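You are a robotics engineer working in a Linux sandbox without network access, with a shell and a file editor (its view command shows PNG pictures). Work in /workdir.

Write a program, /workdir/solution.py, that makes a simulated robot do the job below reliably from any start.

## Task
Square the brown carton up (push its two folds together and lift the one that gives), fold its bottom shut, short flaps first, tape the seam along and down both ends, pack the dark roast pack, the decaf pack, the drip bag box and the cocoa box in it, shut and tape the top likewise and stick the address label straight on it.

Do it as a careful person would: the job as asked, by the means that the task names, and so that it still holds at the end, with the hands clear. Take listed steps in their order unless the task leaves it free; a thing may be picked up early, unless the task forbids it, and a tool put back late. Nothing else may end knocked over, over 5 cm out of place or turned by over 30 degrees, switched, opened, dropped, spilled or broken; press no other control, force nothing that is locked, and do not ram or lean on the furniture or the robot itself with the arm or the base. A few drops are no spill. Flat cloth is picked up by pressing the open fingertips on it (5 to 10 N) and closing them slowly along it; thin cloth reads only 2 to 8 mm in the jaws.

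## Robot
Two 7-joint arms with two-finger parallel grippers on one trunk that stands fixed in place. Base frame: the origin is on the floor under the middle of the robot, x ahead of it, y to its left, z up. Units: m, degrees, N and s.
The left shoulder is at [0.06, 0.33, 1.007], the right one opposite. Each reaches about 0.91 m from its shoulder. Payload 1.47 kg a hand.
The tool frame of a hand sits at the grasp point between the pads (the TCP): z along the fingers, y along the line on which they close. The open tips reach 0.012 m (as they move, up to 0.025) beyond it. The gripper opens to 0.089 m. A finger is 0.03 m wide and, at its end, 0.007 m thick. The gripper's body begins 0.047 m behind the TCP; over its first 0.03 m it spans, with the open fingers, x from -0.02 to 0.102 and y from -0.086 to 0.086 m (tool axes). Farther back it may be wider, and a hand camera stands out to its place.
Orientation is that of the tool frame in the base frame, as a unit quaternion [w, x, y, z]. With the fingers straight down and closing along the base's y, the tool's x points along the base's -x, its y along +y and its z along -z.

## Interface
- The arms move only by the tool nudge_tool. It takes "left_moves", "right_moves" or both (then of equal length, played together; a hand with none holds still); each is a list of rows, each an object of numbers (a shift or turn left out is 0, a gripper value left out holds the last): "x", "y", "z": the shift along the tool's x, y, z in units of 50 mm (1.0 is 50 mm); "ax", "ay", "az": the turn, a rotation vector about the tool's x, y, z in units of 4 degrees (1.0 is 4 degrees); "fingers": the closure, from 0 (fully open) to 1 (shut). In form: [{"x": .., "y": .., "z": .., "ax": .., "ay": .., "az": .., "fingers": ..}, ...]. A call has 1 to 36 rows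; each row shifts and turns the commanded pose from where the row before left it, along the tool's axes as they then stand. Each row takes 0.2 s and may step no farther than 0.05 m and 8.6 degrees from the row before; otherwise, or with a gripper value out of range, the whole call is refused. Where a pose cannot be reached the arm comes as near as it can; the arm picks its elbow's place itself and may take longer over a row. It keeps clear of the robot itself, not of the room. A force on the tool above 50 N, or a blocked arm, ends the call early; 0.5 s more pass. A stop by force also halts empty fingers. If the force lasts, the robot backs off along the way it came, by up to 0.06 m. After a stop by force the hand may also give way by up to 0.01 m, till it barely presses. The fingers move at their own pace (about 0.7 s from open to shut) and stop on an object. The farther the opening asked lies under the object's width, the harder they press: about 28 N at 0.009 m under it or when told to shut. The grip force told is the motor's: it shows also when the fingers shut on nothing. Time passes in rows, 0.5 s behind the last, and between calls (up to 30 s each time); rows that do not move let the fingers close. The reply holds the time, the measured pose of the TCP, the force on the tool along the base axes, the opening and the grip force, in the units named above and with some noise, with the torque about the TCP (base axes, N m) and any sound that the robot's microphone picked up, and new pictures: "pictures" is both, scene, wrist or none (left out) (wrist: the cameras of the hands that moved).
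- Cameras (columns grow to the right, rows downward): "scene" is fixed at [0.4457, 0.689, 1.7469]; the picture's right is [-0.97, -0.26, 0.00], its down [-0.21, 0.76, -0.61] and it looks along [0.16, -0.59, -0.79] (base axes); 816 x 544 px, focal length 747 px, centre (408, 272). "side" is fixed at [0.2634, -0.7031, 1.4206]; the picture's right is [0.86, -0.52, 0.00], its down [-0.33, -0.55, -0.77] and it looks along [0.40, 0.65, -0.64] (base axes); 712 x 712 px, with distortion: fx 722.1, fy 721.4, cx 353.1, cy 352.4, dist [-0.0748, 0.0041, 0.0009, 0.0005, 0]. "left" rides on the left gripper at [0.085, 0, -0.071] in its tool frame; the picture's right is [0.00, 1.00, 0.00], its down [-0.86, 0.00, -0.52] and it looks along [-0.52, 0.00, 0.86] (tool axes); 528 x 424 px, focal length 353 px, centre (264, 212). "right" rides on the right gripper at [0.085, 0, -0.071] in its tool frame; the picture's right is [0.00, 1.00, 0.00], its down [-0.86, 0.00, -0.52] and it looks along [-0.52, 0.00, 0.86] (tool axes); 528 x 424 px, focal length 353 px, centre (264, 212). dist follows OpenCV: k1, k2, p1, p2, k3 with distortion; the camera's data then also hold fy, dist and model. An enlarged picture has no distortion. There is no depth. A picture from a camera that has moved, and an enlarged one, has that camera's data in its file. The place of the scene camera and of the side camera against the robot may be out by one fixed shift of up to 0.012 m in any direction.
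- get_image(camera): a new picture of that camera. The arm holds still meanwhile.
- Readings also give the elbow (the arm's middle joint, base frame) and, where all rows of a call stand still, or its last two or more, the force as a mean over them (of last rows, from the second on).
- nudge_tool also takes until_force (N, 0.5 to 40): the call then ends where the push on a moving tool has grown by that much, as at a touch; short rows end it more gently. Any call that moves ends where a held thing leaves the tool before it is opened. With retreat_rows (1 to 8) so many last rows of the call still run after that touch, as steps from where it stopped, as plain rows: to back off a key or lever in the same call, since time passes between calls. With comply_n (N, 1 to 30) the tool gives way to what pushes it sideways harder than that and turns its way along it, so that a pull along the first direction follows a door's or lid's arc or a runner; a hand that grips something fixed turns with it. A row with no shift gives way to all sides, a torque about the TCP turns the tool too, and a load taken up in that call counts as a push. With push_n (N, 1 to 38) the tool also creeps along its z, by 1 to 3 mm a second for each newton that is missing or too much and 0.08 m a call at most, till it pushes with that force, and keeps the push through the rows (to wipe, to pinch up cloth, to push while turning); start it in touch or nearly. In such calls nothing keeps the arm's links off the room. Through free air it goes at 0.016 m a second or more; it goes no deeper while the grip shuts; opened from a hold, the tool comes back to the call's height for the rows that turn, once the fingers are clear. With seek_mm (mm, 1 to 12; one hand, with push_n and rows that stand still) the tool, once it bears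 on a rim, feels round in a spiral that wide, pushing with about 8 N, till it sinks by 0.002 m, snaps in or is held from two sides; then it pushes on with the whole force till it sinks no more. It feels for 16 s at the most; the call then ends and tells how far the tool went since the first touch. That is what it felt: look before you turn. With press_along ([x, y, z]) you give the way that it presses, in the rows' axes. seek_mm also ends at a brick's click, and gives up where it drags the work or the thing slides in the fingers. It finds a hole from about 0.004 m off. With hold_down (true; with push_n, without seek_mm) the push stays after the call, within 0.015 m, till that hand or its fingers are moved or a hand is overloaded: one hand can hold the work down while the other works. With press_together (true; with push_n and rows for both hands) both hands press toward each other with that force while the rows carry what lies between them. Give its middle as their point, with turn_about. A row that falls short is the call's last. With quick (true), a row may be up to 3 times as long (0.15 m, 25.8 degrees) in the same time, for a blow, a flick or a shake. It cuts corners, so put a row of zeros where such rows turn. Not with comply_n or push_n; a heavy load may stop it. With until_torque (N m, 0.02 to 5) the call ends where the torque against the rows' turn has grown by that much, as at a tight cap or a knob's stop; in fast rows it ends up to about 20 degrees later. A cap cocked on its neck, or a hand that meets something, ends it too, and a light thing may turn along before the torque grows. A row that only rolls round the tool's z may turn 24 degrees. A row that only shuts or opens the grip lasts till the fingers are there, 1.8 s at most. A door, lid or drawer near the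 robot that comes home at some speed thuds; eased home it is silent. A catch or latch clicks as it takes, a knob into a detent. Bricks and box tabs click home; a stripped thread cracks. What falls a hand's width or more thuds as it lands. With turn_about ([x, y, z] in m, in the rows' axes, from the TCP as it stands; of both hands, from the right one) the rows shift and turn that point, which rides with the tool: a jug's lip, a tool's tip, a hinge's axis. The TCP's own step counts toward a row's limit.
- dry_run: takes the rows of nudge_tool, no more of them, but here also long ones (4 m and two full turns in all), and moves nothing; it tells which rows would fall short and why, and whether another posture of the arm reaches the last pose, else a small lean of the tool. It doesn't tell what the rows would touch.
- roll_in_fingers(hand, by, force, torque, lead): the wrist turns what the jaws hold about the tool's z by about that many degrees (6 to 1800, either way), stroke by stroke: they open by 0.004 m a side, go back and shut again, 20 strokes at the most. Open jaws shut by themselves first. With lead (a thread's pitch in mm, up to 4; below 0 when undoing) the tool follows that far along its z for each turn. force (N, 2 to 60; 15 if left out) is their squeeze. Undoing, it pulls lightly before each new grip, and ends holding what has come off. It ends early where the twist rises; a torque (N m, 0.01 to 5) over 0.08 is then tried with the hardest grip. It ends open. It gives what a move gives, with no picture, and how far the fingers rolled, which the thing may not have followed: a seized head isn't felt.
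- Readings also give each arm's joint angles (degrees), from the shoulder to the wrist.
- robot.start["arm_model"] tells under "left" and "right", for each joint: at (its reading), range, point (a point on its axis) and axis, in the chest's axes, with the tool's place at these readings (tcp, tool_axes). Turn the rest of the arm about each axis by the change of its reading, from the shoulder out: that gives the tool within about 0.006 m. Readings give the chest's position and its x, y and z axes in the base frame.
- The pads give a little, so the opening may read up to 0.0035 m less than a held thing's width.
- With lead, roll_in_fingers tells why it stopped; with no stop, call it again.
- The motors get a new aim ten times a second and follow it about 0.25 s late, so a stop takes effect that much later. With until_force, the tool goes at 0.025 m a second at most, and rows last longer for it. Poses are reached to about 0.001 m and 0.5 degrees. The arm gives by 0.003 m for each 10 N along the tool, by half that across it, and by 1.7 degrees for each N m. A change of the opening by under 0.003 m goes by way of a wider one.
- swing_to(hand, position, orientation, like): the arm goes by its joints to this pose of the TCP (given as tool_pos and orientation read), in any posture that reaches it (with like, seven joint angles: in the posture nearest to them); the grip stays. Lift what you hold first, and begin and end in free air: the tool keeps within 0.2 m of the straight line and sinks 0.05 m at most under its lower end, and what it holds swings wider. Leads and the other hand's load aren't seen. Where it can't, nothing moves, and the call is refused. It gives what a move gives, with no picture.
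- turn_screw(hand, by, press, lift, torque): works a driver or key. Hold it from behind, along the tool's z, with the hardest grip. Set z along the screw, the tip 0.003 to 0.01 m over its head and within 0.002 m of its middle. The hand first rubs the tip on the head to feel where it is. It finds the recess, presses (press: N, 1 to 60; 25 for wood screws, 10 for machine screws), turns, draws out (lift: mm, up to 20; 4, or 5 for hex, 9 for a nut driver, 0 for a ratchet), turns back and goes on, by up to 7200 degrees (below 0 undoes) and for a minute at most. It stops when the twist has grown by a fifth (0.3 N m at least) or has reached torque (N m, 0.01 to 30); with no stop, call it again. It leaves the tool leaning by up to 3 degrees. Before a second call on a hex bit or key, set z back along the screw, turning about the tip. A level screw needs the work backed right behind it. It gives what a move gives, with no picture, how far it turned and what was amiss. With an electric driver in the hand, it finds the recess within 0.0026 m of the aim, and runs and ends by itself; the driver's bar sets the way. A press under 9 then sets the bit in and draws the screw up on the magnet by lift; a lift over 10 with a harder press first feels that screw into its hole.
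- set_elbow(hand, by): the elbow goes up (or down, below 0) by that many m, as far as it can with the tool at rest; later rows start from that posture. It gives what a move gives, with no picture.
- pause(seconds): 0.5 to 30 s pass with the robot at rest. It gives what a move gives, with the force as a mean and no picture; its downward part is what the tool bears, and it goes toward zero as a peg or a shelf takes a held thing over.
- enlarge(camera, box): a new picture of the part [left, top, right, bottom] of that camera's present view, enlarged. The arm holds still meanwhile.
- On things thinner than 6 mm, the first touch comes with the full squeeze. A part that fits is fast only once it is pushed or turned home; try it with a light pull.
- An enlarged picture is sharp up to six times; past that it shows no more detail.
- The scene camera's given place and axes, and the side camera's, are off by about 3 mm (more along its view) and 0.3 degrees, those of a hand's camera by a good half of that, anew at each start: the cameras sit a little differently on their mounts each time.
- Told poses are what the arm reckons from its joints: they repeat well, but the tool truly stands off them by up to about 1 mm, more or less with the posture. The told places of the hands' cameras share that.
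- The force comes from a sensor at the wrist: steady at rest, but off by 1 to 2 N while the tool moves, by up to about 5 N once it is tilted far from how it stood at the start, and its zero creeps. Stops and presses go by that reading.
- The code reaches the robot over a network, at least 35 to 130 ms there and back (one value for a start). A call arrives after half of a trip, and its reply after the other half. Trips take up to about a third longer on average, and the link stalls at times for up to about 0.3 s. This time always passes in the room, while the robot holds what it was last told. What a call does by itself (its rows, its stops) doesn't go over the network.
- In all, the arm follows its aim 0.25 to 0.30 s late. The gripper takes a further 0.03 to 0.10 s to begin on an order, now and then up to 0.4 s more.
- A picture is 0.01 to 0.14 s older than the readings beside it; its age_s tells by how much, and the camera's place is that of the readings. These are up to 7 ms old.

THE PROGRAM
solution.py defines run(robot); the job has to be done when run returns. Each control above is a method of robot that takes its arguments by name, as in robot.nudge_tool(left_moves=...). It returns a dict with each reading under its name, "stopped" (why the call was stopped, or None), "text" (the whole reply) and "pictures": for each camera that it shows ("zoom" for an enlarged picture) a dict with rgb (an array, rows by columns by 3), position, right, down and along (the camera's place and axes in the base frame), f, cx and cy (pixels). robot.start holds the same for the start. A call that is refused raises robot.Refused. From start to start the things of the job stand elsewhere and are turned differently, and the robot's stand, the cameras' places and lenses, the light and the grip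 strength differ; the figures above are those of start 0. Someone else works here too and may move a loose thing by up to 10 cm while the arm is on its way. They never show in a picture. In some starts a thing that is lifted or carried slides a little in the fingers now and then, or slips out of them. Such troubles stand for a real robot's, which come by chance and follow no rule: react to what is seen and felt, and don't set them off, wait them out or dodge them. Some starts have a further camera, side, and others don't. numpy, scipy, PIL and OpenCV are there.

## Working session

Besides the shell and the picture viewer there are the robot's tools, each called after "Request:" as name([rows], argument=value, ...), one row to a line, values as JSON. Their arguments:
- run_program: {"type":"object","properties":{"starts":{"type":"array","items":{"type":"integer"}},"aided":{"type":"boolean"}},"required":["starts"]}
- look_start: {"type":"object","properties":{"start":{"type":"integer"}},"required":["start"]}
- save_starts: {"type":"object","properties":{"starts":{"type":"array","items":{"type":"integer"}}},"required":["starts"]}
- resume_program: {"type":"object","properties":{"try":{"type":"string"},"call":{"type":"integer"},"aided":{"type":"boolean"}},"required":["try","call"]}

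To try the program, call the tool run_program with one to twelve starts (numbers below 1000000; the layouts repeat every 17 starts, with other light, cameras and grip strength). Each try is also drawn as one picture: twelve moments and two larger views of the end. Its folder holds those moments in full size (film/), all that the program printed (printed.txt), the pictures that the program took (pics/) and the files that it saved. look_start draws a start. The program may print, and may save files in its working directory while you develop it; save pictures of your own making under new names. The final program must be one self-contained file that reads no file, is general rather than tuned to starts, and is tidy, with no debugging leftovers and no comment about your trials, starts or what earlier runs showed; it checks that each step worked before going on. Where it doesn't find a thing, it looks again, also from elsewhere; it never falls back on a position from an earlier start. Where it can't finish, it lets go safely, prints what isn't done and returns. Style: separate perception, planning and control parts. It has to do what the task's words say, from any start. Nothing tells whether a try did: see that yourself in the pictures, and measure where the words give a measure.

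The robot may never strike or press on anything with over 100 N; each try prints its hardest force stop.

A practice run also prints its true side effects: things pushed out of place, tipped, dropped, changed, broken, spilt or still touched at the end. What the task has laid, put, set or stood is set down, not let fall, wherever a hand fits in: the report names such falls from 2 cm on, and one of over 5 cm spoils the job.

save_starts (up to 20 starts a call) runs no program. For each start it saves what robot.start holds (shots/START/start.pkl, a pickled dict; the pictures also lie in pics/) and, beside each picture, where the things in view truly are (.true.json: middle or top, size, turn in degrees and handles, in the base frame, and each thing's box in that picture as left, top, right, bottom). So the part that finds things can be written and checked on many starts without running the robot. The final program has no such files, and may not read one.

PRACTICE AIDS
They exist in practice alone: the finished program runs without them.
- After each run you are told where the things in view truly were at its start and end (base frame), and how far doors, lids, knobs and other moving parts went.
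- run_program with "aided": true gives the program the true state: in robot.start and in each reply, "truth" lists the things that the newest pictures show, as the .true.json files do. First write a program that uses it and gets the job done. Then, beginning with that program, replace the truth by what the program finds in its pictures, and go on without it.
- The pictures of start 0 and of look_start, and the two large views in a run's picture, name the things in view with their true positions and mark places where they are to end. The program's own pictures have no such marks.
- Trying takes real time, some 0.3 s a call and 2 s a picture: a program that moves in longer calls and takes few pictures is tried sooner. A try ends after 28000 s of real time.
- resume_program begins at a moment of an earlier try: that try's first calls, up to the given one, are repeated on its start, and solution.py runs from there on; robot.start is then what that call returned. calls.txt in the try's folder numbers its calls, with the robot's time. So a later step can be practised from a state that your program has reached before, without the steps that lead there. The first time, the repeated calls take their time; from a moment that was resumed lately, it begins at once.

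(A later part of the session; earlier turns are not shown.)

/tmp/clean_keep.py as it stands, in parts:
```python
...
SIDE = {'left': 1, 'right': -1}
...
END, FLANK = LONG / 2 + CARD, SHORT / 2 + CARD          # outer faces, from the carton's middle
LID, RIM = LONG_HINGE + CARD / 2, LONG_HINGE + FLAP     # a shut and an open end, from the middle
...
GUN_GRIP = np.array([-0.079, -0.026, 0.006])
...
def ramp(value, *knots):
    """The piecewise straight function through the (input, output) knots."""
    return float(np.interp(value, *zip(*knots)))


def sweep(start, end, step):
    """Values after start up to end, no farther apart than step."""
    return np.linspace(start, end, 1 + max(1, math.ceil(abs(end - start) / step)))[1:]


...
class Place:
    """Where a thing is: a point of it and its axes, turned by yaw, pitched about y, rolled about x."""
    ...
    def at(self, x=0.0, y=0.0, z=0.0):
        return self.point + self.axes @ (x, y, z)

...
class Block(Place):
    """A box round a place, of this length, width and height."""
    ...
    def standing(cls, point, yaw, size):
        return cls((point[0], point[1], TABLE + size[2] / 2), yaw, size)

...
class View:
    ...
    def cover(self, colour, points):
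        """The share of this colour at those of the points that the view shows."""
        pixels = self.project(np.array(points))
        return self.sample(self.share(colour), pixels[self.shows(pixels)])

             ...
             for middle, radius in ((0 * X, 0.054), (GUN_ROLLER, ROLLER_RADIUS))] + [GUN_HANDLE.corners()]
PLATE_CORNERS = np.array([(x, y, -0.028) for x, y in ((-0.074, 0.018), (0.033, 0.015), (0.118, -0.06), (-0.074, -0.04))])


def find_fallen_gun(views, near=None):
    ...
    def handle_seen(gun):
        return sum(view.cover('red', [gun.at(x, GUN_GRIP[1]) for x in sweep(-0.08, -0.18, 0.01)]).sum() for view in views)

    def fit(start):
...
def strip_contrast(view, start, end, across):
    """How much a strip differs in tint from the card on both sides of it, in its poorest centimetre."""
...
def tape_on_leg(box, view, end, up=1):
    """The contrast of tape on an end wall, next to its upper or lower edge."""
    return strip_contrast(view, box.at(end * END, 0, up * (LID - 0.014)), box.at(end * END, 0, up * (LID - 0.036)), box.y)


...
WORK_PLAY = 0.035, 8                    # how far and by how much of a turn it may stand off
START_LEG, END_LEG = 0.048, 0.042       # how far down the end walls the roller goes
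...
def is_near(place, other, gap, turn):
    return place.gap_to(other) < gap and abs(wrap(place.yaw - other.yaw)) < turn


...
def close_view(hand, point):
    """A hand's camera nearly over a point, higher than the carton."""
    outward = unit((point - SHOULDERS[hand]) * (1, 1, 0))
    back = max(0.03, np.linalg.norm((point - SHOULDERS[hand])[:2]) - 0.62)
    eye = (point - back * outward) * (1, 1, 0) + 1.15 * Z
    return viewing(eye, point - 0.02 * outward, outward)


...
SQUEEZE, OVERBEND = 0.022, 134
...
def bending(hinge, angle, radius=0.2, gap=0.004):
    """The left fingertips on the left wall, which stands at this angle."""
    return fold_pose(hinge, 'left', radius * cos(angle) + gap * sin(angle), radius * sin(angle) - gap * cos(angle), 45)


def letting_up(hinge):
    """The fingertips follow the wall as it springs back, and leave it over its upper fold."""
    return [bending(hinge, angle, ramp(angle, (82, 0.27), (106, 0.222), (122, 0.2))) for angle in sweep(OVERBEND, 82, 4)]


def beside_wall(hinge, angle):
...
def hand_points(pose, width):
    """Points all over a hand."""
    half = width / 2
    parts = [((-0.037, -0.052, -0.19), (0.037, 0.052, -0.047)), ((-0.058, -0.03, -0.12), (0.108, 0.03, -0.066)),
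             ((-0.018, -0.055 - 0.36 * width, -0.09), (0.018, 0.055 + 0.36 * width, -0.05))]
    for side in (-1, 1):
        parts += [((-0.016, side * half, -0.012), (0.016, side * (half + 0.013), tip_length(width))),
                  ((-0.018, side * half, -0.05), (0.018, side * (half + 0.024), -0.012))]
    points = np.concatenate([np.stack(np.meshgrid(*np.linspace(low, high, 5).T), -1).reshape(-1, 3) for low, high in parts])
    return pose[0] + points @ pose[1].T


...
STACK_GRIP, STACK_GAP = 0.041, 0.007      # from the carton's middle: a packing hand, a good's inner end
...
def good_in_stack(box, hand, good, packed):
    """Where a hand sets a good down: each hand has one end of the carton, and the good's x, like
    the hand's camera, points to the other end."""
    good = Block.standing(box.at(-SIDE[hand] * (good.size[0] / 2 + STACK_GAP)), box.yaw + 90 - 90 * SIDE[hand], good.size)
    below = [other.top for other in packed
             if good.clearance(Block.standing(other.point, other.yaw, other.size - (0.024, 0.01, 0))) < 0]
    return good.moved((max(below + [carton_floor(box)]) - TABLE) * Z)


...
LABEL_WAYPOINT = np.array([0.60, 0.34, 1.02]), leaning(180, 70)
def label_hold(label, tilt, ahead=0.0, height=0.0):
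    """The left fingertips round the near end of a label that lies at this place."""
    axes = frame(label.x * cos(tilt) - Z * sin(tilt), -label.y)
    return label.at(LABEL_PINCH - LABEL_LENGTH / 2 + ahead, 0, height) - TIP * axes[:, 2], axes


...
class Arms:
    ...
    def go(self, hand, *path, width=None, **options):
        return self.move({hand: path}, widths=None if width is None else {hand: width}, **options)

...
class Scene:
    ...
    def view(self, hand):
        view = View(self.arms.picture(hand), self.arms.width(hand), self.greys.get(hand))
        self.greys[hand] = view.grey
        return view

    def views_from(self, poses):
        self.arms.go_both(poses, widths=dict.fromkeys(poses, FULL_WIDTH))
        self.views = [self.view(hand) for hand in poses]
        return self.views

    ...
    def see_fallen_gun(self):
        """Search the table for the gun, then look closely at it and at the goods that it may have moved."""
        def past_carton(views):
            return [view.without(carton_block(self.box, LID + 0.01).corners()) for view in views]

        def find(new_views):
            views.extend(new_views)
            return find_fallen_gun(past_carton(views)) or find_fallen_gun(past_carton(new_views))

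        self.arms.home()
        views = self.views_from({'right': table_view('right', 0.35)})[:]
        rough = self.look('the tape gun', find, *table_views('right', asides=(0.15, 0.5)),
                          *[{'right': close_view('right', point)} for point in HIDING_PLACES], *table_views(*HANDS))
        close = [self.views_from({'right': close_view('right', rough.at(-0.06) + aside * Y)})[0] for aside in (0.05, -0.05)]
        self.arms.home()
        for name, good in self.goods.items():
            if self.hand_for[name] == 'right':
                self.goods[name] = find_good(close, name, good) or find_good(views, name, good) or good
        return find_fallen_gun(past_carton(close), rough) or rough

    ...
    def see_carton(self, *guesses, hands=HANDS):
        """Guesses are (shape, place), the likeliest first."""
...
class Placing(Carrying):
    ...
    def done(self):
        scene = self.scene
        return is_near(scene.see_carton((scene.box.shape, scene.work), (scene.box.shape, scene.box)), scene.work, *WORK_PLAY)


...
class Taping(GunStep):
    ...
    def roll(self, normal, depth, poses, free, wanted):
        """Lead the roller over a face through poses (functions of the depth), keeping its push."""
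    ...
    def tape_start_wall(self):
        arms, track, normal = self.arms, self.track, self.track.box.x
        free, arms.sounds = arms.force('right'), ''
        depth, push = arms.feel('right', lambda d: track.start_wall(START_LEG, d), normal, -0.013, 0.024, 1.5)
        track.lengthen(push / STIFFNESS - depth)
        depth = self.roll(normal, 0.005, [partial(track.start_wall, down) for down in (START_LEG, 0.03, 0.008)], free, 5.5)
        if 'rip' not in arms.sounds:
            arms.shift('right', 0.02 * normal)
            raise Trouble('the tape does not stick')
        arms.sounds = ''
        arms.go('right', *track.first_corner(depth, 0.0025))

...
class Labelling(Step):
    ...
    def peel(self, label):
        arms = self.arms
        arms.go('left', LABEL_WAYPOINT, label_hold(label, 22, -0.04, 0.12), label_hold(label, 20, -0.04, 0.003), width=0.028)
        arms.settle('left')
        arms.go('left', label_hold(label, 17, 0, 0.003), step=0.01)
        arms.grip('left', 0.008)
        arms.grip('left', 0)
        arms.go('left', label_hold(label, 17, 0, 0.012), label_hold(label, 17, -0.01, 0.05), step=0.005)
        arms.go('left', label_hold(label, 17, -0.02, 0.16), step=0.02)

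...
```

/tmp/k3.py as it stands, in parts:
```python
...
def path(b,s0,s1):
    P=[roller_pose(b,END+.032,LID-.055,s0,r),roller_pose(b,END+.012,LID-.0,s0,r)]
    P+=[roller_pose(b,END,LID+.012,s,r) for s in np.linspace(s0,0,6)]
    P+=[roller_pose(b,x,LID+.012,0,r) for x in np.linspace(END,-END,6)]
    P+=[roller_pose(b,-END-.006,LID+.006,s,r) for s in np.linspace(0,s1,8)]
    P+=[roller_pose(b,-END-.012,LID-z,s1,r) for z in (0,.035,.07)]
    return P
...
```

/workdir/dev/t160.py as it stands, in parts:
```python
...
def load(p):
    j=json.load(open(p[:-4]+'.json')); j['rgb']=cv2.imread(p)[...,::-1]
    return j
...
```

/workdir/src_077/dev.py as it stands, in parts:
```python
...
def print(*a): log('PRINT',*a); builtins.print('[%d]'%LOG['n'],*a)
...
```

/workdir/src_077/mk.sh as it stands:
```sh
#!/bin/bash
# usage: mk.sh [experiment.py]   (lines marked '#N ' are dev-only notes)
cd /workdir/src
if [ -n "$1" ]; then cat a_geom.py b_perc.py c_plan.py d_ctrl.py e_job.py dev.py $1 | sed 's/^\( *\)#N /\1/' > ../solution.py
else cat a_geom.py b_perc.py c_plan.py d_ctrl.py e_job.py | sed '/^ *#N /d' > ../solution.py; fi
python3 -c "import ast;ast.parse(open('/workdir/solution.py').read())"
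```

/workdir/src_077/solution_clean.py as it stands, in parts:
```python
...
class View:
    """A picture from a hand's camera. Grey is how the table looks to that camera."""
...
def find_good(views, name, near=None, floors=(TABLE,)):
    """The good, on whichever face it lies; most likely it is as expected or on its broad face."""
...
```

```bash
cd /workdir; time python3 dev/seams.py; python3 dev/seams2.py 077_; head -32 runs/077_start151/calls.txt | cut -c1-200; cat dev/mont.py
```

```text
126
1 4.1 s swing_to
2 7.4 s swing_to
3 8.2 s nudge_tool
4 8.2 s get_image
5 8.3 s get_image
6 10.4 s nudge_tool
7 10.5 s get_image
8 13.4 s nudge_tool
9 14.4 s pause
10 16.2 s nudge_tool
11 17.1 s nudge_tool
12 17.9 s nudge_tool
13 18.7 s nudge_tool
14 19.5 s nudge_tool
15 20.3 s nudge_tool
16 21.1 s nudge_tool
17 21.9 s nudge_tool
18 22.8 s nudge_tool
19 26.6 s nudge_tool
20 28.0 s nudge_tool
21 29.2 s nudge_tool
22 29.3 s get_image
23 31.5 s nudge_tool
24 31.6 s get_image
25 31.6 s get_image
26 34.9 s nudge_tool
27 36.0 s pause
28 39.0 s nudge_tool
29 42.8 s nudge_tool
30 45.5 s nudge_tool
31 47.7 s nudge_tool
32 53.7 s nudge_tool
import glob, sys, cv2, numpy as np
d,a,b=sys.argv[1],int(sys.argv[2]),int(sys.argv[3]); cols=int(sys.argv[4]) if len(sys.argv)>4 else 4
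ps=[p for p in sorted(glob.glob('/workdir/runs/%s/pics/*.png'%d)) if a<=int(p.split('/')[-1].split('_')[0])<=b]
w=1400//cols; ims=[]
for p in ps:
    im=cv2.resize(cv2.imread(p),(w,w*424//528),interpolation=cv2.INTER_AREA); cv2.putText(im,p.split('/')[-1][:-4],(5,18),0,0.55,(0,255,255),1); ims.append(im)
while len(ims)%cols: ims.append(ims[0]*0)
cv2.imwrite('/workdir/v/m.png',np.vstack([np.hstack(ims[i:i+cols]) for i in range(0,len(ims),cols)]))
real	0m6.825s
user	0m4.484s
sys	0m0.207s
```

View /workdir/v/seams.png

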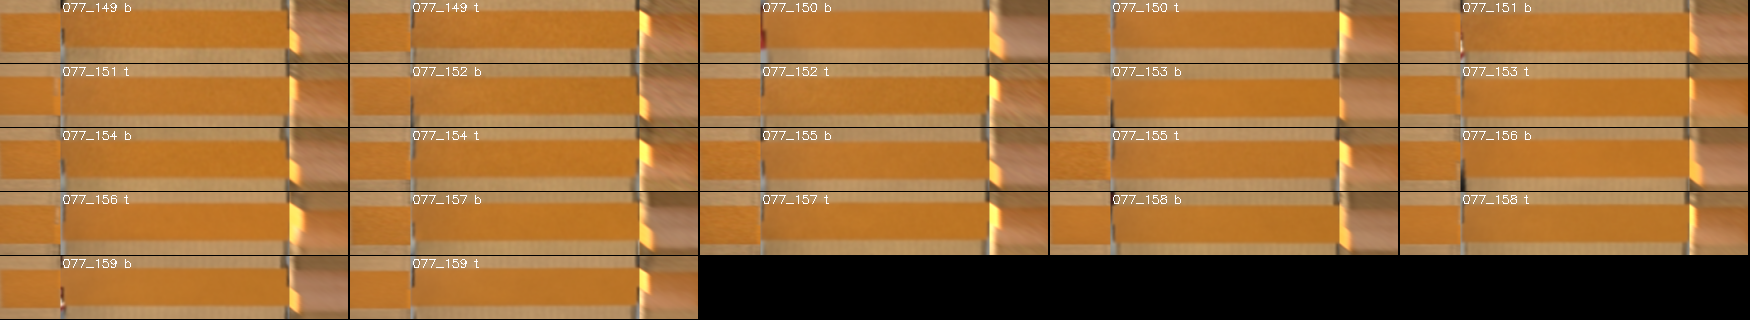

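```bash
cd /workdir; python3 - <<'EOF'
import sys,json,cv2,glob,numpy as np
sys.path.insert(0,'/workdir/src_077')
import solution_clean as S
ims=[]
for d in ('077_start151','077_start156'):
    ps=sorted(glob.glob('runs/%s/pics/*right.png'%d))[1:5]
    grey=None
    for p in ps:
        j=json.load(open(p[:-4]+'.json')); j['rgb']=cv2.imread(p)[...,::-1]
        v=S.View(j,S.FULL_WIDTH,grey); grey=v.grey
        g=S.find_good([v],'decaf pack')
        print(p, None if g is None else (np.round(g.point,3),round(g.yaw)))
        im=cv2.resize(cv2.imread(p),(350,281)); cv2.putText(im,p.split('/')[1][-3:]+' '+p.split('/')[-1][:-4],(5,18),0,0.55,(0,255,255),1); ims.append(im)
cv2.imwrite('v/m.png',np.vstack([np.hstack(ims[:4]),np.hstack(ims[4:])]))
EOF
```

```text
runs/077_start151/pics/006_right.png (array([ 0.585, -0.321,  0.762]), 175)
runs/077_start151/pics/008_right.png (array([ 0.585, -0.32 ,  0.762]), 176)
runs/077_start151/pics/026_right.png (array([ 0.583, -0.396,  0.762]), 176)
runs/077_start151/pics/029_right.png (array([ 0.584, -0.396,  0.762]), 177)
runs/077_start156/pics/006_right.png (array([ 0.599, -0.316,  0.762]), 170)
runs/077_start156/pics/008_right.png (array([ 0.6  , -0.316,  0.762]), 170)
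runs/077_start156/pics/026_right.png (array([ 0.547, -0.38 ,  0.762]), 169)
runs/077_start156/pics/044_right.png (array([ 0.545, -0.381,  0.768]), 169)
```

View /workdir/v/m.png

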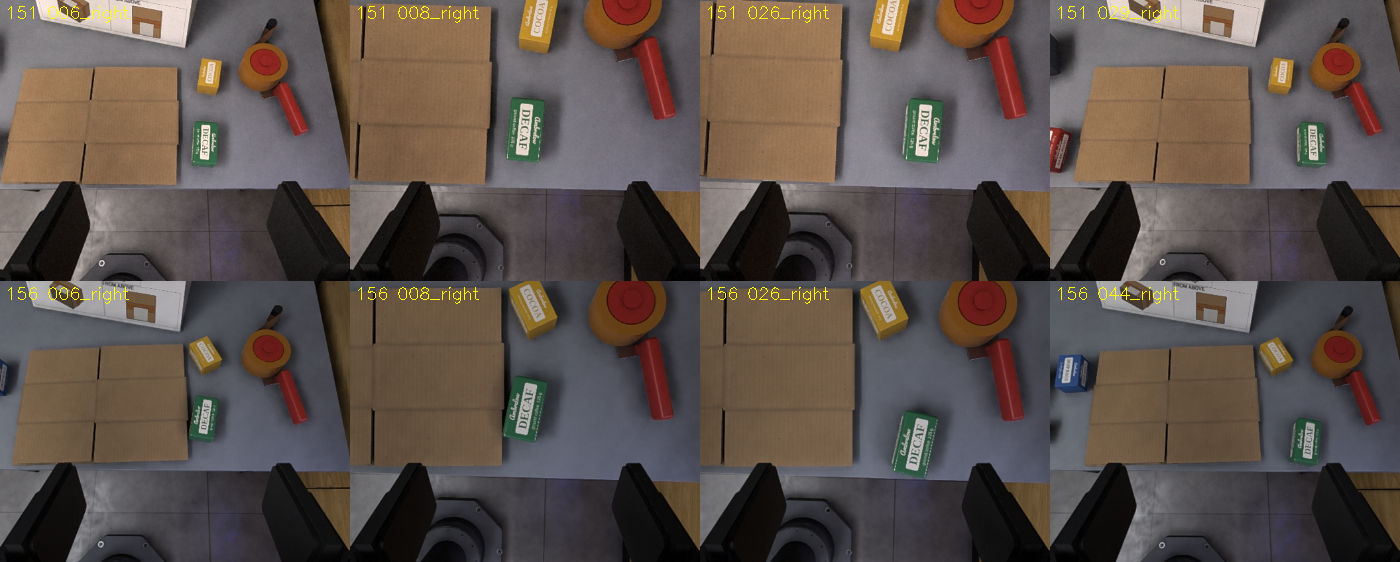

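```bash
cd /workdir; python3 - <<'EOF'
import re
def sub(f,a,b):
    p='src/'+f; s=open(p).read(); assert s.count(a)==1,(f,a,s.count(a)); open(p,'w').write(s.replace(a,b))
sub('b_perc.py',"""PLATE_CORNERS = np.array([(x, y, -0.028) for x, y in ((-0.074, 0.018), (0.033, 0.015), (0.118, -0.06), (-0.074, -0.04))])
""","""PLATE_CORNERS = np.array([(x, y, -0.028)
                          for x, y in ((-0.074, 0.018), (0.033, 0.015), (0.118, -0.06), (-0.074, -0.04))])
""")
sub('b_perc.py',"""        return sum(view.cover('red', [gun.at(x, GUN_GRIP[1]) for x in sweep(-0.08, -0.18, 0.01)]).sum() for view in views)
""","""        handle = [gun.at(x, GUN_GRIP[1]) for x in sweep(-0.08, -0.18, 0.01)]
        return sum(view.cover('red', handle).sum() for view in views)
""")
sub('b_perc.py',"""    return strip_contrast(view, box.at(end * END, 0, up * (LID - 0.014)), box.at(end * END, 0, up * (LID - 0.036)), box.y)
""","""    return strip_contrast(view, *(box.at(end * END, 0, up * (LID - down)) for down in (0.014, 0.036)), box.y)
""")
sub('c_plan.py',"""    return [bending(hinge, angle, ramp(angle, (82, 0.27), (106, 0.222), (122, 0.2))) for angle in sweep(OVERBEND, 82, 4)]
""","""    return [bending(hinge, angle, ramp(angle, (82, 0.27), (106, 0.222), (122, 0.2)))
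            for angle in sweep(OVERBEND, 82, 4)]
""")
sub('c_plan.py',"""    points = np.concatenate([np.stack(np.meshgrid(*np.linspace(low, high, 5).T), -1).reshape(-1, 3) for low, high in parts])
""","""    points = np.concatenate([np.stack(np.meshgrid(*np.linspace(low, high, 5).T), -1).reshape(-1, 3)
                             for low, high in parts])
""")
sub('c_plan.py',"""    good = Block.standing(box.at(-SIDE[hand] * (good.size[0] / 2 + STACK_GAP)), box.yaw + 90 - 90 * SIDE[hand], good.size)
""","""    middle = box.at(-SIDE[hand] * (good.size[0] / 2 + STACK_GAP))
    good = Block.standing(middle, box.yaw + 90 - 90 * SIDE[hand], good.size)
""")
import glob
for f in ('d_ctrl.py','e_job.py'):
    s=open('src/'+f).read()
    if "close = [self.views_from" in s:
        sub(f,"""        close = [self.views_from({'right': close_view('right', rough.at(-0.06) + aside * Y)})[0] for aside in (0.05, -0.05)]
""","""        close = [self.views_from({'right': close_view('right', rough.at(-0.06) + aside * Y)})[0]
                 for aside in (0.05, -0.05)]
""")
sub('e_job.py',"""        return is_near(scene.see_carton((scene.box.shape, scene.work), (scene.box.shape, scene.box)), scene.work, *WORK_PLAY)
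""","""        box = scene.see_carton((scene.box.shape, scene.work), (scene.box.shape, scene.box))
        return is_near(box, scene.work, *WORK_PLAY)
""")
sub('e_job.py',"""        depth = self.roll(normal, 0.005, [partial(track.start_wall, down) for down in (START_LEG, 0.03, 0.008)], free, 5.5)
""","""        leg = [partial(track.start_wall, down) for down in (START_LEG, 0.03, 0.008)]
        depth = self.roll(normal, 0.005, leg, free, 5.5)
""")
sub('e_job.py',"""        arms.go('left', LABEL_WAYPOINT, label_hold(label, 22, -0.04, 0.12), label_hold(label, 20, -0.04, 0.003), width=0.028)
""","""        arms.go('left', LABEL_WAYPOINT, label_hold(label, 22, -0.04, 0.12), label_hold(label, 20, -0.04, 0.003),
                width=0.028)
""")
EOF
src/mk.sh; awk 'length>120 {print FILENAME": "FNR": "length}' solution.py; diff /tmp/clean_keep.py solution.py | grep -c '^[<>]'; python3 -c "
import solution as S, numpy as np
b=S.Place((0.6,0,0.8),-42); print([g for g in (b.at(1*S.END,0,1*(S.LID-d)) for d in (0.014,0.036))])"; grep -n "open(\|import os\|truth\|#N" solution.py; rm -rf src_079; cp -r src src_079; cp solution.py src_079/solution_clean.py
```

```text
29
[array([ 0.68434694, -0.07594632,  0.84375   ]), array([ 0.68434694, -0.07594632,  0.82175   ])]
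```

Request:
run_program(starts=[170,171,172,173,174,175,176,177,178,179,180,181])

```text
start 170: the program ran to its end; ended at 903 s after 477 calls; force stops 0; side effects: none; picture: runs/079_start170/film.png
truly, at the start (base frame, m): brown carton middle [0.651, -0.057, 0.742], turned -100.0 degrees; dark roast pack middle [0.549, 0.25, 0.762], turned -173.0 degrees; brown carton inside top [0.602, -0.049, 0.838], turned -100.0 degrees; decaf pack middle [0.603, -0.402, 0.762], turned -12.0 degrees; drip bag box middle [0.665, 0.134, 0.76], turned -173.0 degrees; cocoa box middle [0.793, -0.38, 0.761], turned -6.0 degrees; address label middle [0.654, 0.247, 0.815], turned -86.0 degrees; label feeder middle [0.682, 0.249, 0.777], turned -86.0 degrees; brown carton left bottom flap middle [0.555, -0.026, 0.749], turned to 0.0 degrees (shut 90.0, open 0.0); brown carton front bottom flap middle [0.549, -0.04, 0.742], turned to 0.0 degrees (shut 90.0, open 0.0); brown carton left wall middle [0.653, -0.042, 0.749], turned to 2.0 degrees (shut 90.0, open 0.0)
truly, at the end (base frame, m): brown carton middle [0.677, 0.006, 0.797], turned -41.0 degrees; dark roast pack middle [0.569, -0.027, 0.769], turned 139.0 degrees; brown carton inside top [0.613, -0.066, 0.748], turned -41.0 degrees; decaf pack middle [0.66, -0.104, 0.769], turned 140.0 degrees; drip bag box middle [0.576, -0.034, 0.811], turned 139.0 degrees; cocoa box middle [0.651, -0.096, 0.812], turned 139.0 degrees; address label middle [0.642, -0.029, 0.855], turned -131.0 degrees; brown carton back top flap middle [0.582, -0.104, 0.853], turned to 89.9 degrees (shut 90.0, open 0.0); brown carton back wall middle [0.55, -0.14, 0.797], turned to 90.4 degrees (shut 90.0, open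 0.0); brown carton right top flap middle [0.661, -0.109, 0.849], turned to 89.8 degrees (shut 90.0, open 0.0); brown carton left top flap middle [0.566, -0.025, 0.849], turned to 89.8 degrees (shut 90.0, open 0.0); label feeder middle [0.682, 0.249, 0.777], turned -86.0 degrees; brown carton front top flap middle [0.645, -0.03, 0.853], turned to 90.1 degrees (shut 90.0, open 0.0); brown carton right wall middle [0.697, -0.14, 0.797], turned to 89.6 degrees (shut 90.0, open 0.0); brown carton back bottom flap middle [0.582, -0.104, 0.742], turned to 90.0 degrees (shut 90.0, open 0.0); brown carton left wall middle [0.529, 0.007, 0.797], turned to 89.6 degrees (shut 90.0, open 0.0)
truly, parts that move: brown carton left bottom flap turns from 90 (shut) to 0 (open) degrees: 0 at the start, -0.1 to 97.1 on the way, 89.8 at the end; brown carton front bottom flap turns from 90 (shut) to 0 (open) degrees: 0 at the start, 0 to 90.2 on the way, 90 at the end; brown carton left wall turns from 90 (shut) to 0 (open) degrees: 2 at the start, 2 to 133.9 on the way, 89.6 at the end; brown carton back bottom flap turns from 90 (shut) to 0 (open) degrees: 0 at the start, 0 to 90.3 on the way, 90 at the end; brown carton right bottom flap turns from 90 (shut) to 0 (open) degrees: -0 at the start, -0 to 96.3 on the way, 89.8 at the end; brown carton right wall turns from 90 (shut) to 0 (open) degrees: 2 at the start, 2 to 133.9 on the way, 89.6 at the end; brown carton back wall turns from 90 (shut) to 0 (open) degrees: 178 at the start, 46.1 to 178 on the way, 90.4 at the end; brown carton right top flap turns from 90 (shut) to 0 (open) degrees: -0 at the start, -0.7 to 96.6 on the way, 89.8 at the end
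The carton is packed, taped and labelled.

start 171: the program ran to its end; ended at 881 s after 451 calls; force stops 0; side effects: none; picture: runs/079_start171/film.png
truly, at the start (base frame, m): brown carton middle [0.68, 0.035, 0.742], turned -90.0 degrees; dark roast pack middle [0.588, 0.385, 0.762], turned -69.0 degrees; brown carton inside top [0.63, 0.035, 0.838], turned -90.0 degrees; decaf pack middle [0.585, -0.332, 0.762], turned -2.0 degrees; drip bag box middle [0.543, 0.261, 0.76], turned -33.0 degrees; cocoa box middle [0.693, -0.322, 0.761], turned -1.0 degrees; address label middle [0.678, 0.335, 0.815], turned -90.0 degrees; brown carton back bottom flap middle [0.576, -0.155, 0.752], turned to 0.0 degrees (shut 90.0, open 0.0); brown carton left bottom flap middle [0.58, 0.05, 0.749], turned to 0.0 degrees (shut 90.0, open 0.0); brown carton right bottom flap middle [0.58, -0.17, 0.745], turned to -0.0 degrees (shut 90.0, open 0.0); brown carton front bottom flap middle [0.576, 0.035, 0.742], turned to 0.0 degrees (shut 90.0, open 0.0); brown carton left wall middle [0.68, 0.05, 0.749], turned to 2.0 degrees (shut 90.0, open 0.0); brown carton back wall middle [0.68, -0.155, 0.752], turned to 178.0 degrees (shut 90.0, open 0.0); brown carton right wall middle [0.68, -0.17, 0.745], turned to 2.0 degrees (shut 90.0, open 0.0); label feeder middle [0.706, 0.335, 0.777], turned -90.0 degrees
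truly, at the end (base frame, m): brown carton middle [0.676, 0.038, 0.797], turned -42.0 degrees; dark roast pack middle [0.572, 0.003, 0.769], turned 138.0 degrees; brown carton inside top [0.611, -0.034, 0.748], turned -42.0 degrees; decaf pack middle [0.659, -0.074, 0.769], turned 139.0 degrees; drip bag box middle [0.577, -0.002, 0.811], turned -42.0 degrees; cocoa box middle [0.649, -0.065, 0.812], turned 139.0 degrees; address label middle [0.64, -0.002, 0.855], turned -131.0 degrees; brown carton back top flap middle [0.584, -0.075, 0.853], turned to 90.0 degrees (shut 90.0, open 0.0); brown carton back wall middle [0.552, -0.111, 0.797], turned to 91.9 degrees (shut 90.0, open 0.0); brown carton right top flap middle [0.66, -0.08, 0.849], turned to 89.8 degrees (shut 90.0, open 0.0); brown carton left top flap middle [0.567, 0.007, 0.849], turned to 89.8 degrees (shut 90.0, open 0.0); brown carton left wall middle [0.53, 0.038, 0.797], turned to 88.1 degrees (shut 90.0, open 0.0); label feeder middle [0.706, 0.335, 0.777], turned -90.0 degrees; brown carton right wall middle [0.697, -0.111, 0.797], turned to 88.1 degrees (shut 90.0, open 0.0); brown carton front top flap middle [0.644, 0.002, 0.853], turned to 90.0 degrees (shut 90.0, open 0.0); brown carton back bottom flap middle [0.584, -0.075, 0.742], turned to 90.0 degrees (shut 90.0, open 0.0)
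truly, parts that move: brown carton back bottom flap turns from 90 (shut) to 0 (open) degrees: 0 at the start, -0.8 to 90.3 on the way, 90 at the end; brown carton left bottom flap turns from 90 (shut) to 0 (open) degrees: 0 at the start, -0.4 to 96.5 on the way, 89.8 at the end; brown carton right bottom flap turns from 90 (shut) to 0 (open) degrees: -0 at the start, -0 to 96.7 on the way, 89.8 at the end; brown carton front bottom flap turns from 90 (shut) to 0 (open) degrees: 0 at the start, -0.1 to 90.2 on the way, 90 at the end; brown carton left wall turns from 90 (shut) to 0 (open) degrees: 2 at the start, 2 to 133.5 on the way, 88.1 at the end; brown carton back wall turns from 90 (shut) to 0 (open) degrees: 178 at the start, 46.5 to 178 on the way, 91.9 at the end; brown carton right wall turns from 90 (shut) to 0 (open) degrees: 2 at the start, 2 to 133.5 on the way, 88.1 at the end; brown carton right top flap turns from 90 (shut) to 0 (open) degrees: -0 at the start, -0.4 to 96.3 on the way, 89.8 at the end
The carton is packed, taped and labelled.

start 172: the program ran to its end; ended at 888 s after 472 calls; force stops 0; side effects: none; picture: runs/079_start172/film.png
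truly, at the start (base frame, m): brown carton middle [0.68, -0.015, 0.742], turned -90.0 degrees; dark roast pack middle [0.54, 0.241, 0.762], turned -98.0 degrees; brown carton inside top [0.63, -0.015, 0.838], turned -90.0 degrees; decaf pack middle [0.585, -0.382, 0.762], turned -2.0 degrees; drip bag box middle [0.715, 0.162, 0.76], turned -3.0 degrees; cocoa box middle [0.741, -0.373, 0.761], turned -12.0 degrees; address label middle [0.678, 0.285, 0.815], turned -90.0 degrees; brown carton back bottom flap middle [0.576, -0.205, 0.752], turned to 0.0 degrees (shut 90.0, open 0.0); brown carton right bottom flap middle [0.58, -0.22, 0.745], turned to -0.0 degrees (shut 90.0, open 0.0); brown carton front bottom flap middle [0.576, -0.015, 0.742], turned to 0.0 degrees (shut 90.0, open 0.0); brown carton left bottom flap middle [0.58, 0.0, 0.749], turned to 0.0 degrees (shut 90.0, open 0.0); brown carton back wall middle [0.68, -0.205, 0.752], turned to 178.0 degrees (shut 90.0, open 0.0); brown carton left wall middle [0.68, 0.0, 0.749], turned to 2.0 degrees (shut 90.0, open 0.0)
truly, at the end (base frame, m): brown carton middle [0.672, 0.04, 0.797], turned -42.0 degrees; dark roast pack middle [0.566, 0.003, 0.769], turned -42.0 degrees; brown carton inside top [0.607, -0.032, 0.748], turned -42.0 degrees; decaf pack middle [0.653, -0.072, 0.769], turned 138.0 degrees; drip bag box middle [0.571, 0.0, 0.811], turned -42.0 degrees; cocoa box middle [0.642, -0.063, 0.812], turned 137.0 degrees; address label middle [0.637, -0.002, 0.855], turned -133.0 degrees; brown carton back top flap middle [0.578, -0.072, 0.853], turned to 90.0 degrees (shut 90.0, open 0.0); brown carton back wall middle [0.546, -0.107, 0.797], turned to 91.5 degrees (shut 90.0, open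 0.0); brown carton right top flap middle [0.655, -0.077, 0.849], turned to 89.8 degrees (shut 90.0, open 0.0); brown carton left top flap middle [0.562, 0.01, 0.849], turned to 89.8 degrees (shut 90.0, open 0.0); brown carton left wall middle [0.525, 0.041, 0.797], turned to 88.5 degrees (shut 90.0, open 0.0); label feeder middle [0.706, 0.285, 0.777], turned -90.0 degrees; brown carton front top flap middle [0.639, 0.004, 0.853], turned to 90.0 degrees (shut 90.0, open 0.0); brown carton right wall middle [0.692, -0.109, 0.797], turned to 88.5 degrees (shut 90.0, open 0.0); brown carton back bottom flap middle [0.578, -0.072, 0.742], turned to 90.0 degrees (shut 90.0, open 0.0)
truly, parts that move: brown carton back bottom flap turns from 90 (shut) to 0 (open) degrees: 0 at the start, 0 to 90.3 on the way, 90 at the end; brown carton right bottom flap turns from 90 (shut) to 0 (open) degrees: -0 at the start, -0 to 97.1 on the way, 89.8 at the end; brown carton front bottom flap turns from 90 (shut) to 0 (open) degrees: 0 at the start, 0 to 90.3 on the way, 90 at the end; brown carton left bottom flap turns from 90 (shut) to 0 (open) degrees: 0 at the start, -0.3 to 96.7 on the way, 89.8 at the end; brown carton back wall turns from 90 (shut) to 0 (open) degrees: 178 at the start, 45 to 178 on the way, 91.5 at the end; brown carton left wall turns from 90 (shut) to 0 (open) degrees: 2 at the start, 2 to 135 on the way, 88.5 at the end; brown carton left top flap turns from 90 (shut) to 0 (open) degrees: 0 at the start, 0 to 95.5 on the way, 89.8 at the end; brown carton front top flap turns from 90 (shut) to 0 (open) degrees: 0 at the start, 0 to 90.2 on the way, 90 at the end
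The carton is packed, taped and labelled.

start 173: the program ran to its end; ended at 889 s after 482 calls; force stops 0; side effects: none; picture: runs/079_start173/film.png
truly, at the start (base frame, m): brown carton middle [0.648, 0.022, 0.742], turned -88.0 degrees; dark roast pack middle [0.567, 0.272, 0.762], turned -90.0 degrees; brown carton inside top [0.598, 0.02, 0.838], turned -88.0 degrees; decaf pack middle [0.601, -0.317, 0.762], turned -10.0 degrees; drip bag box middle [0.706, 0.206, 0.76], turned -176.0 degrees; cocoa box middle [0.77, -0.325, 0.761], turned -153.0 degrees; address label middle [0.642, 0.326, 0.815], turned -90.0 degrees; brown carton back bottom flap middle [0.551, -0.171, 0.752], turned to 0.0 degrees (shut 90.0, open 0.0); brown carton left bottom flap middle [0.547, 0.034, 0.749], turned to 0.0 degrees (shut 90.0, open 0.0); brown carton right bottom flap middle [0.555, -0.186, 0.745], turned to -0.0 degrees (shut 90.0, open 0.0); label feeder middle [0.67, 0.326, 0.777], turned -90.0 degrees; brown carton front bottom flap middle [0.544, 0.018, 0.742], turned to 0.0 degrees (shut 90.0, open 0.0); brown carton left wall middle [0.647, 0.037, 0.749], turned to 2.0 degrees (shut 90.0, open 0.0)
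truly, at the end (base frame, m): brown carton middle [0.677, 0.037, 0.797], turned -41.0 degrees; dark roast pack middle [0.572, -0.001, 0.769], turned -42.0 degrees; brown carton inside top [0.613, -0.036, 0.748], turned -41.0 degrees; decaf pack middle [0.659, -0.077, 0.769], turned 139.0 degrees; drip bag box middle [0.578, -0.005, 0.811], turned 139.0 degrees; cocoa box middle [0.65, -0.07, 0.812], turned -42.0 degrees; address label middle [0.641, -0.003, 0.855], turned -131.0 degrees; brown carton back top flap middle [0.585, -0.076, 0.853], turned to 90.0 degrees (shut 90.0, open 0.0); brown carton back wall middle [0.553, -0.113, 0.797], turned to 92.0 degrees (shut 90.0, open 0.0); label feeder middle [0.67, 0.326, 0.777], turned -90.0 degrees; brown carton right top flap middle [0.662, -0.081, 0.849], turned to 89.8 degrees (shut 90.0, open 0.0); brown carton left top flap middle [0.568, 0.005, 0.849], turned to 89.8 degrees (shut 90.0, open 0.0); brown carton left wall middle [0.531, 0.036, 0.797], turned to 88.0 degrees (shut 90.0, open 0.0); brown carton right wall middle [0.699, -0.112, 0.797], turned to 88.0 degrees (shut 90.0, open 0.0); brown carton front top flap middle [0.645, 0.001, 0.853], turned to 90.1 degrees (shut 90.0, open 0.0); brown carton back bottom flap middle [0.585, -0.076, 0.742], turned to 90.0 degrees (shut 90.0, open 0.0)
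truly, parts that move: brown carton back bottom flap turns from 90 (shut) to 0 (open) degrees: 0 at the start, -1.5 to 90.3 on the way, 90 at the end; brown carton left bottom flap turns from 90 (shut) to 0 (open) degrees: 0 at the start, 0 to 95.7 on the way, 89.8 at the end; brown carton right bottom flap turns from 90 (shut) to 0 (open) degrees: -0 at the start, -0 to 95.9 on the way, 89.8 at the end; brown carton front bottom flap turns from 90 (shut) to 0 (open) degrees: 0 at the start, 0 to 90.3 on the way, 90 at the end; brown carton left wall turns from 90 (shut) to 0 (open) degrees: 2 at the start, 2 to 134.1 on the way, 88 at the end; brown carton back wall turns from 90 (shut) to 0 (open) degrees: 178 at the start, 45.9 to 178 on the way, 92 at the end; brown carton back top flap turns from 90 (shut) to 0 (open) degrees: 0 at the start, -1.2 to 90.3 on the way, 90 at the end; brown carton right top flap turns from 90 (shut) to 0 (open) degrees: -0 at the start, -0.7 to 95.8 on the way, 89.8 at the end
While taping its bottom: it has slipped out of the fingers.
The carton is packed, taped and labelled.

start 174: the program ran to its end; ended at 876 s after 459 calls; force stops 0; side effects: none; picture: runs/079_start174/film.png
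truly, at the start (base frame, m): brown carton middle [0.694, 0.093, 0.742], turned -105.0 degrees; dark roast pack middle [0.621, 0.399, 0.762], turned -149.0 degrees; brown carton inside top [0.646, 0.106, 0.838], turned -105.0 degrees; decaf pack middle [0.562, -0.261, 0.762], turned 10.0 degrees; drip bag box middle [0.694, 0.271, 0.76], turned -3.0 degrees; cocoa box middle [0.763, -0.271, 0.761], turned -11.0 degrees; address label middle [0.758, 0.414, 0.815], turned -120.0 degrees; brown carton back bottom flap middle [0.546, -0.064, 0.752], turned to 0.0 degrees (shut 90.0, open 0.0); brown carton right bottom flap middle [0.545, -0.08, 0.745], turned to -0.0 degrees (shut 90.0, open 0.0); brown carton back wall middle [0.646, -0.091, 0.752], turned to 178.0 degrees (shut 90.0, open 0.0); brown carton right wall middle [0.642, -0.106, 0.745], turned to 2.0 degrees (shut 90.0, open 0.0); brown carton front bottom flap middle [0.594, 0.119, 0.742], turned to 0.0 degrees (shut 90.0, open 0.0); brown carton left bottom flap middle [0.601, 0.133, 0.749], turned to 0.0 degrees (shut 90.0, open 0.0)
truly, at the end (base frame, m): brown carton middle [0.675, 0.04, 0.797], turned -41.0 degrees; brown carton inside top [0.611, -0.033, 0.748], turned -41.0 degrees; decaf pack middle [0.658, -0.068, 0.769], turned 139.0 degrees; drip bag box middle [0.579, -0.002, 0.811], turned -41.0 degrees; cocoa box middle [0.65, -0.061, 0.812], turned 139.0 degrees; address label middle [0.642, 0.003, 0.855], turned -131.0 degrees; brown carton back top flap middle [0.581, -0.072, 0.853], turned to 89.9 degrees (shut 90.0, open 0.0); brown carton back wall middle [0.549, -0.108, 0.797], turned to 91.2 degrees (shut 90.0, open 0.0); brown carton right top flap middle [0.659, -0.077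, 0.849], turned to 89.8 degrees (shut 90.0, open 0.0); brown carton left top flap middle [0.565, 0.009, 0.849], turned to 89.8 degrees (shut 90.0, open 0.0); brown carton left wall middle [0.528, 0.04, 0.797], turned to 88.8 degrees (shut 90.0, open 0.0); brown carton front top flap middle [0.643, 0.004, 0.853], turned to 90.1 degrees (shut 90.0, open 0.0); brown carton right wall middle [0.696, -0.108, 0.797], turned to 88.8 degrees (shut 90.0, open 0.0); brown carton back bottom flap middle [0.581, -0.072, 0.742], turned to 90.0 degrees (shut 90.0, open 0.0)
truly, parts that move: brown carton back bottom flap turns from 90 (shut) to 0 (open) degrees: 0 at the start, 0 to 90.3 on the way, 90 at the end; brown carton right bottom flap turns from 90 (shut) to 0 (open) degrees: -0 at the start, -0 to 96.5 on the way, 89.8 at the end; brown carton back wall turns from 90 (shut) to 0 (open) degrees: 178 at the start, 45 to 178 on the way, 91.2 at the end; brown carton right wall turns from 90 (shut) to 0 (open) degrees: 2 at the start, 2 to 135 on the way, 88.8 at the end; brown carton front bottom flap turns from 90 (shut) to 0 (open) degrees: 0 at the start, 0 to 90.2 on the way, 90 at the end; brown carton left bottom flap turns from 90 (shut) to 0 (open) degrees: 0 at the start, -0.2 to 96.8 on the way, 89.8 at the end; brown carton right top flap turns from 90 (shut) to 0 (open) degrees: -0 at the start, -0.3 to 95.9 on the way, 89.8 at the end; brown carton back top flap turns from 90 (shut) to 0 (open) degrees: 0 at the start, -0.6 to 90.3 on the way, 89.9 at the end
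The carton is packed, taped and labelled.

start 175: the program ran to its end; ended at 893 s after 450 calls; force stops 0; side effects: none; picture: runs/079_start175/film.png
truly, at the start (base frame, m): brown carton middle [0.641, -0.076, 0.742], turned -97.0 degrees; dark roast pack middle [0.542, 0.22, 0.762], turned -98.0 degrees; brown carton inside top [0.592, -0.071, 0.838], turned -97.0 degrees; decaf pack middle [0.588, -0.423, 0.762], turned -7.0 degrees; drip bag box middle [0.798, 0.073, 0.76], turned 0.0 degrees; cocoa box middle [0.696, -0.443, 0.761], turned -1.0 degrees; address label middle [0.68, 0.266, 0.815], turned -86.0 degrees; brown carton back bottom flap middle [0.516, -0.253, 0.752], turned to 0.0 degrees (shut 90.0, open 0.0); brown carton right bottom flap middle [0.518, -0.269, 0.745], turned to -0.0 degrees (shut 90.0, open 0.0); brown carton left bottom flap middle [0.543, -0.05, 0.749], turned to 0.0 degrees (shut 90.0, open 0.0); brown carton front bottom flap middle [0.538, -0.065, 0.742], turned to 0.0 degrees (shut 90.0, open 0.0); brown carton back wall middle [0.619, -0.265, 0.752], turned to 178.0 degrees (shut 90.0, open 0.0); brown carton right wall middle [0.617, -0.28, 0.745], turned to 2.0 degrees (shut 90.0, open 0.0); label feeder middle [0.708, 0.267, 0.777], turned -86.0 degrees; brown carton left wall middle [0.643, -0.061, 0.749], turned to 2.0 degrees (shut 90.0, open 0.0); brown carton back top flap middle [0.722, -0.277, 0.752], turned to 0.0 degrees (shut 90.0, open 0.0)
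truly, at the end (base frame, m): brown carton middle [0.679, 0.03, 0.797], turned -42.0 degrees; dark roast pack middle [0.572, -0.004, 0.769], turned -43.0 degrees; brown carton inside top [0.614, -0.041, 0.748], turned -42.0 degrees; decaf pack middle [0.66, -0.082, 0.769], turned 138.0 degrees; drip bag box middle [0.578, -0.01, 0.811], turned -42.0 degrees; cocoa box middle [0.649, -0.073, 0.812], turned 138.0 degrees; address label middle [0.643, -0.01, 0.855], turned -132.0 degrees; brown carton back top flap middle [0.583, -0.08, 0.853], turned to 90.0 degrees (shut 90.0, open 0.0); brown carton back wall middle [0.551, -0.115, 0.797], turned to 91.1 degrees (shut 90.0, open 0.0); brown carton right top flap middle [0.661, -0.086, 0.849], turned to 89.8 degrees (shut 90.0, open 0.0); brown carton left top flap middle [0.568, 0.001, 0.849], turned to 89.8 degrees (shut 90.0, open 0.0); brown carton left wall middle [0.532, 0.033, 0.797], turned to 88.9 degrees (shut 90.0, open 0.0); label feeder middle [0.708, 0.267, 0.777], turned -86.0 degrees; brown carton right wall middle [0.698, -0.118, 0.797], turned to 88.9 degrees (shut 90.0, open 0.0); brown carton front top flap middle [0.646, -0.005, 0.853], turned to 90.0 degrees (shut 90.0, open 0.0); brown carton back bottom flap middle [0.583, -0.08, 0.742], turned to 90.0 degrees (shut 90.0, open 0.0)
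truly, parts that move: brown carton back bottom flap turns from 90 (shut) to 0 (open) degrees: 0 at the start, 0 to 90.3 on the way, 90 at the end; brown carton right bottom flap turns from 90 (shut) to 0 (open) degrees: -0 at the start, -0 to 97.5 on the way, 89.8 at the end; brown carton left bottom flap turns from 90 (shut) to 0 (open) degrees: 0 at the start, -0.3 to 96.9 on the way, 89.8 at the end; brown carton front bottom flap turns from 90 (shut) to 0 (open) degrees: 0 at the start, 0 to 90.2 on the way, 90 at the end; brown carton back wall turns from 90 (shut) to 0 (open) degrees: 178 at the start, 45.3 to 178 on the way, 91.1 at the end; brown carton right wall turns from 90 (shut) to 0 (open) degrees: 2 at the start, 2 to 134.7 on the way, 88.9 at the end; brown carton left wall turns from 90 (shut) to 0 (open) degrees: 2 at the start, 2 to 134.7 on the way, 88.9 at the end; brown carton back top flap turns from 90 (shut) to 0 (open) degrees: 0 at the start, -1 to 90.3 on the way, 90 at the end
While squaring the carton up: the right hand has met nothing.
The carton is packed, taped and labelled.

start 176: the program ran to its end; ended at 919 s after 495 calls; force stops 0; side effects: none; picture: runs/079_start176/film.png
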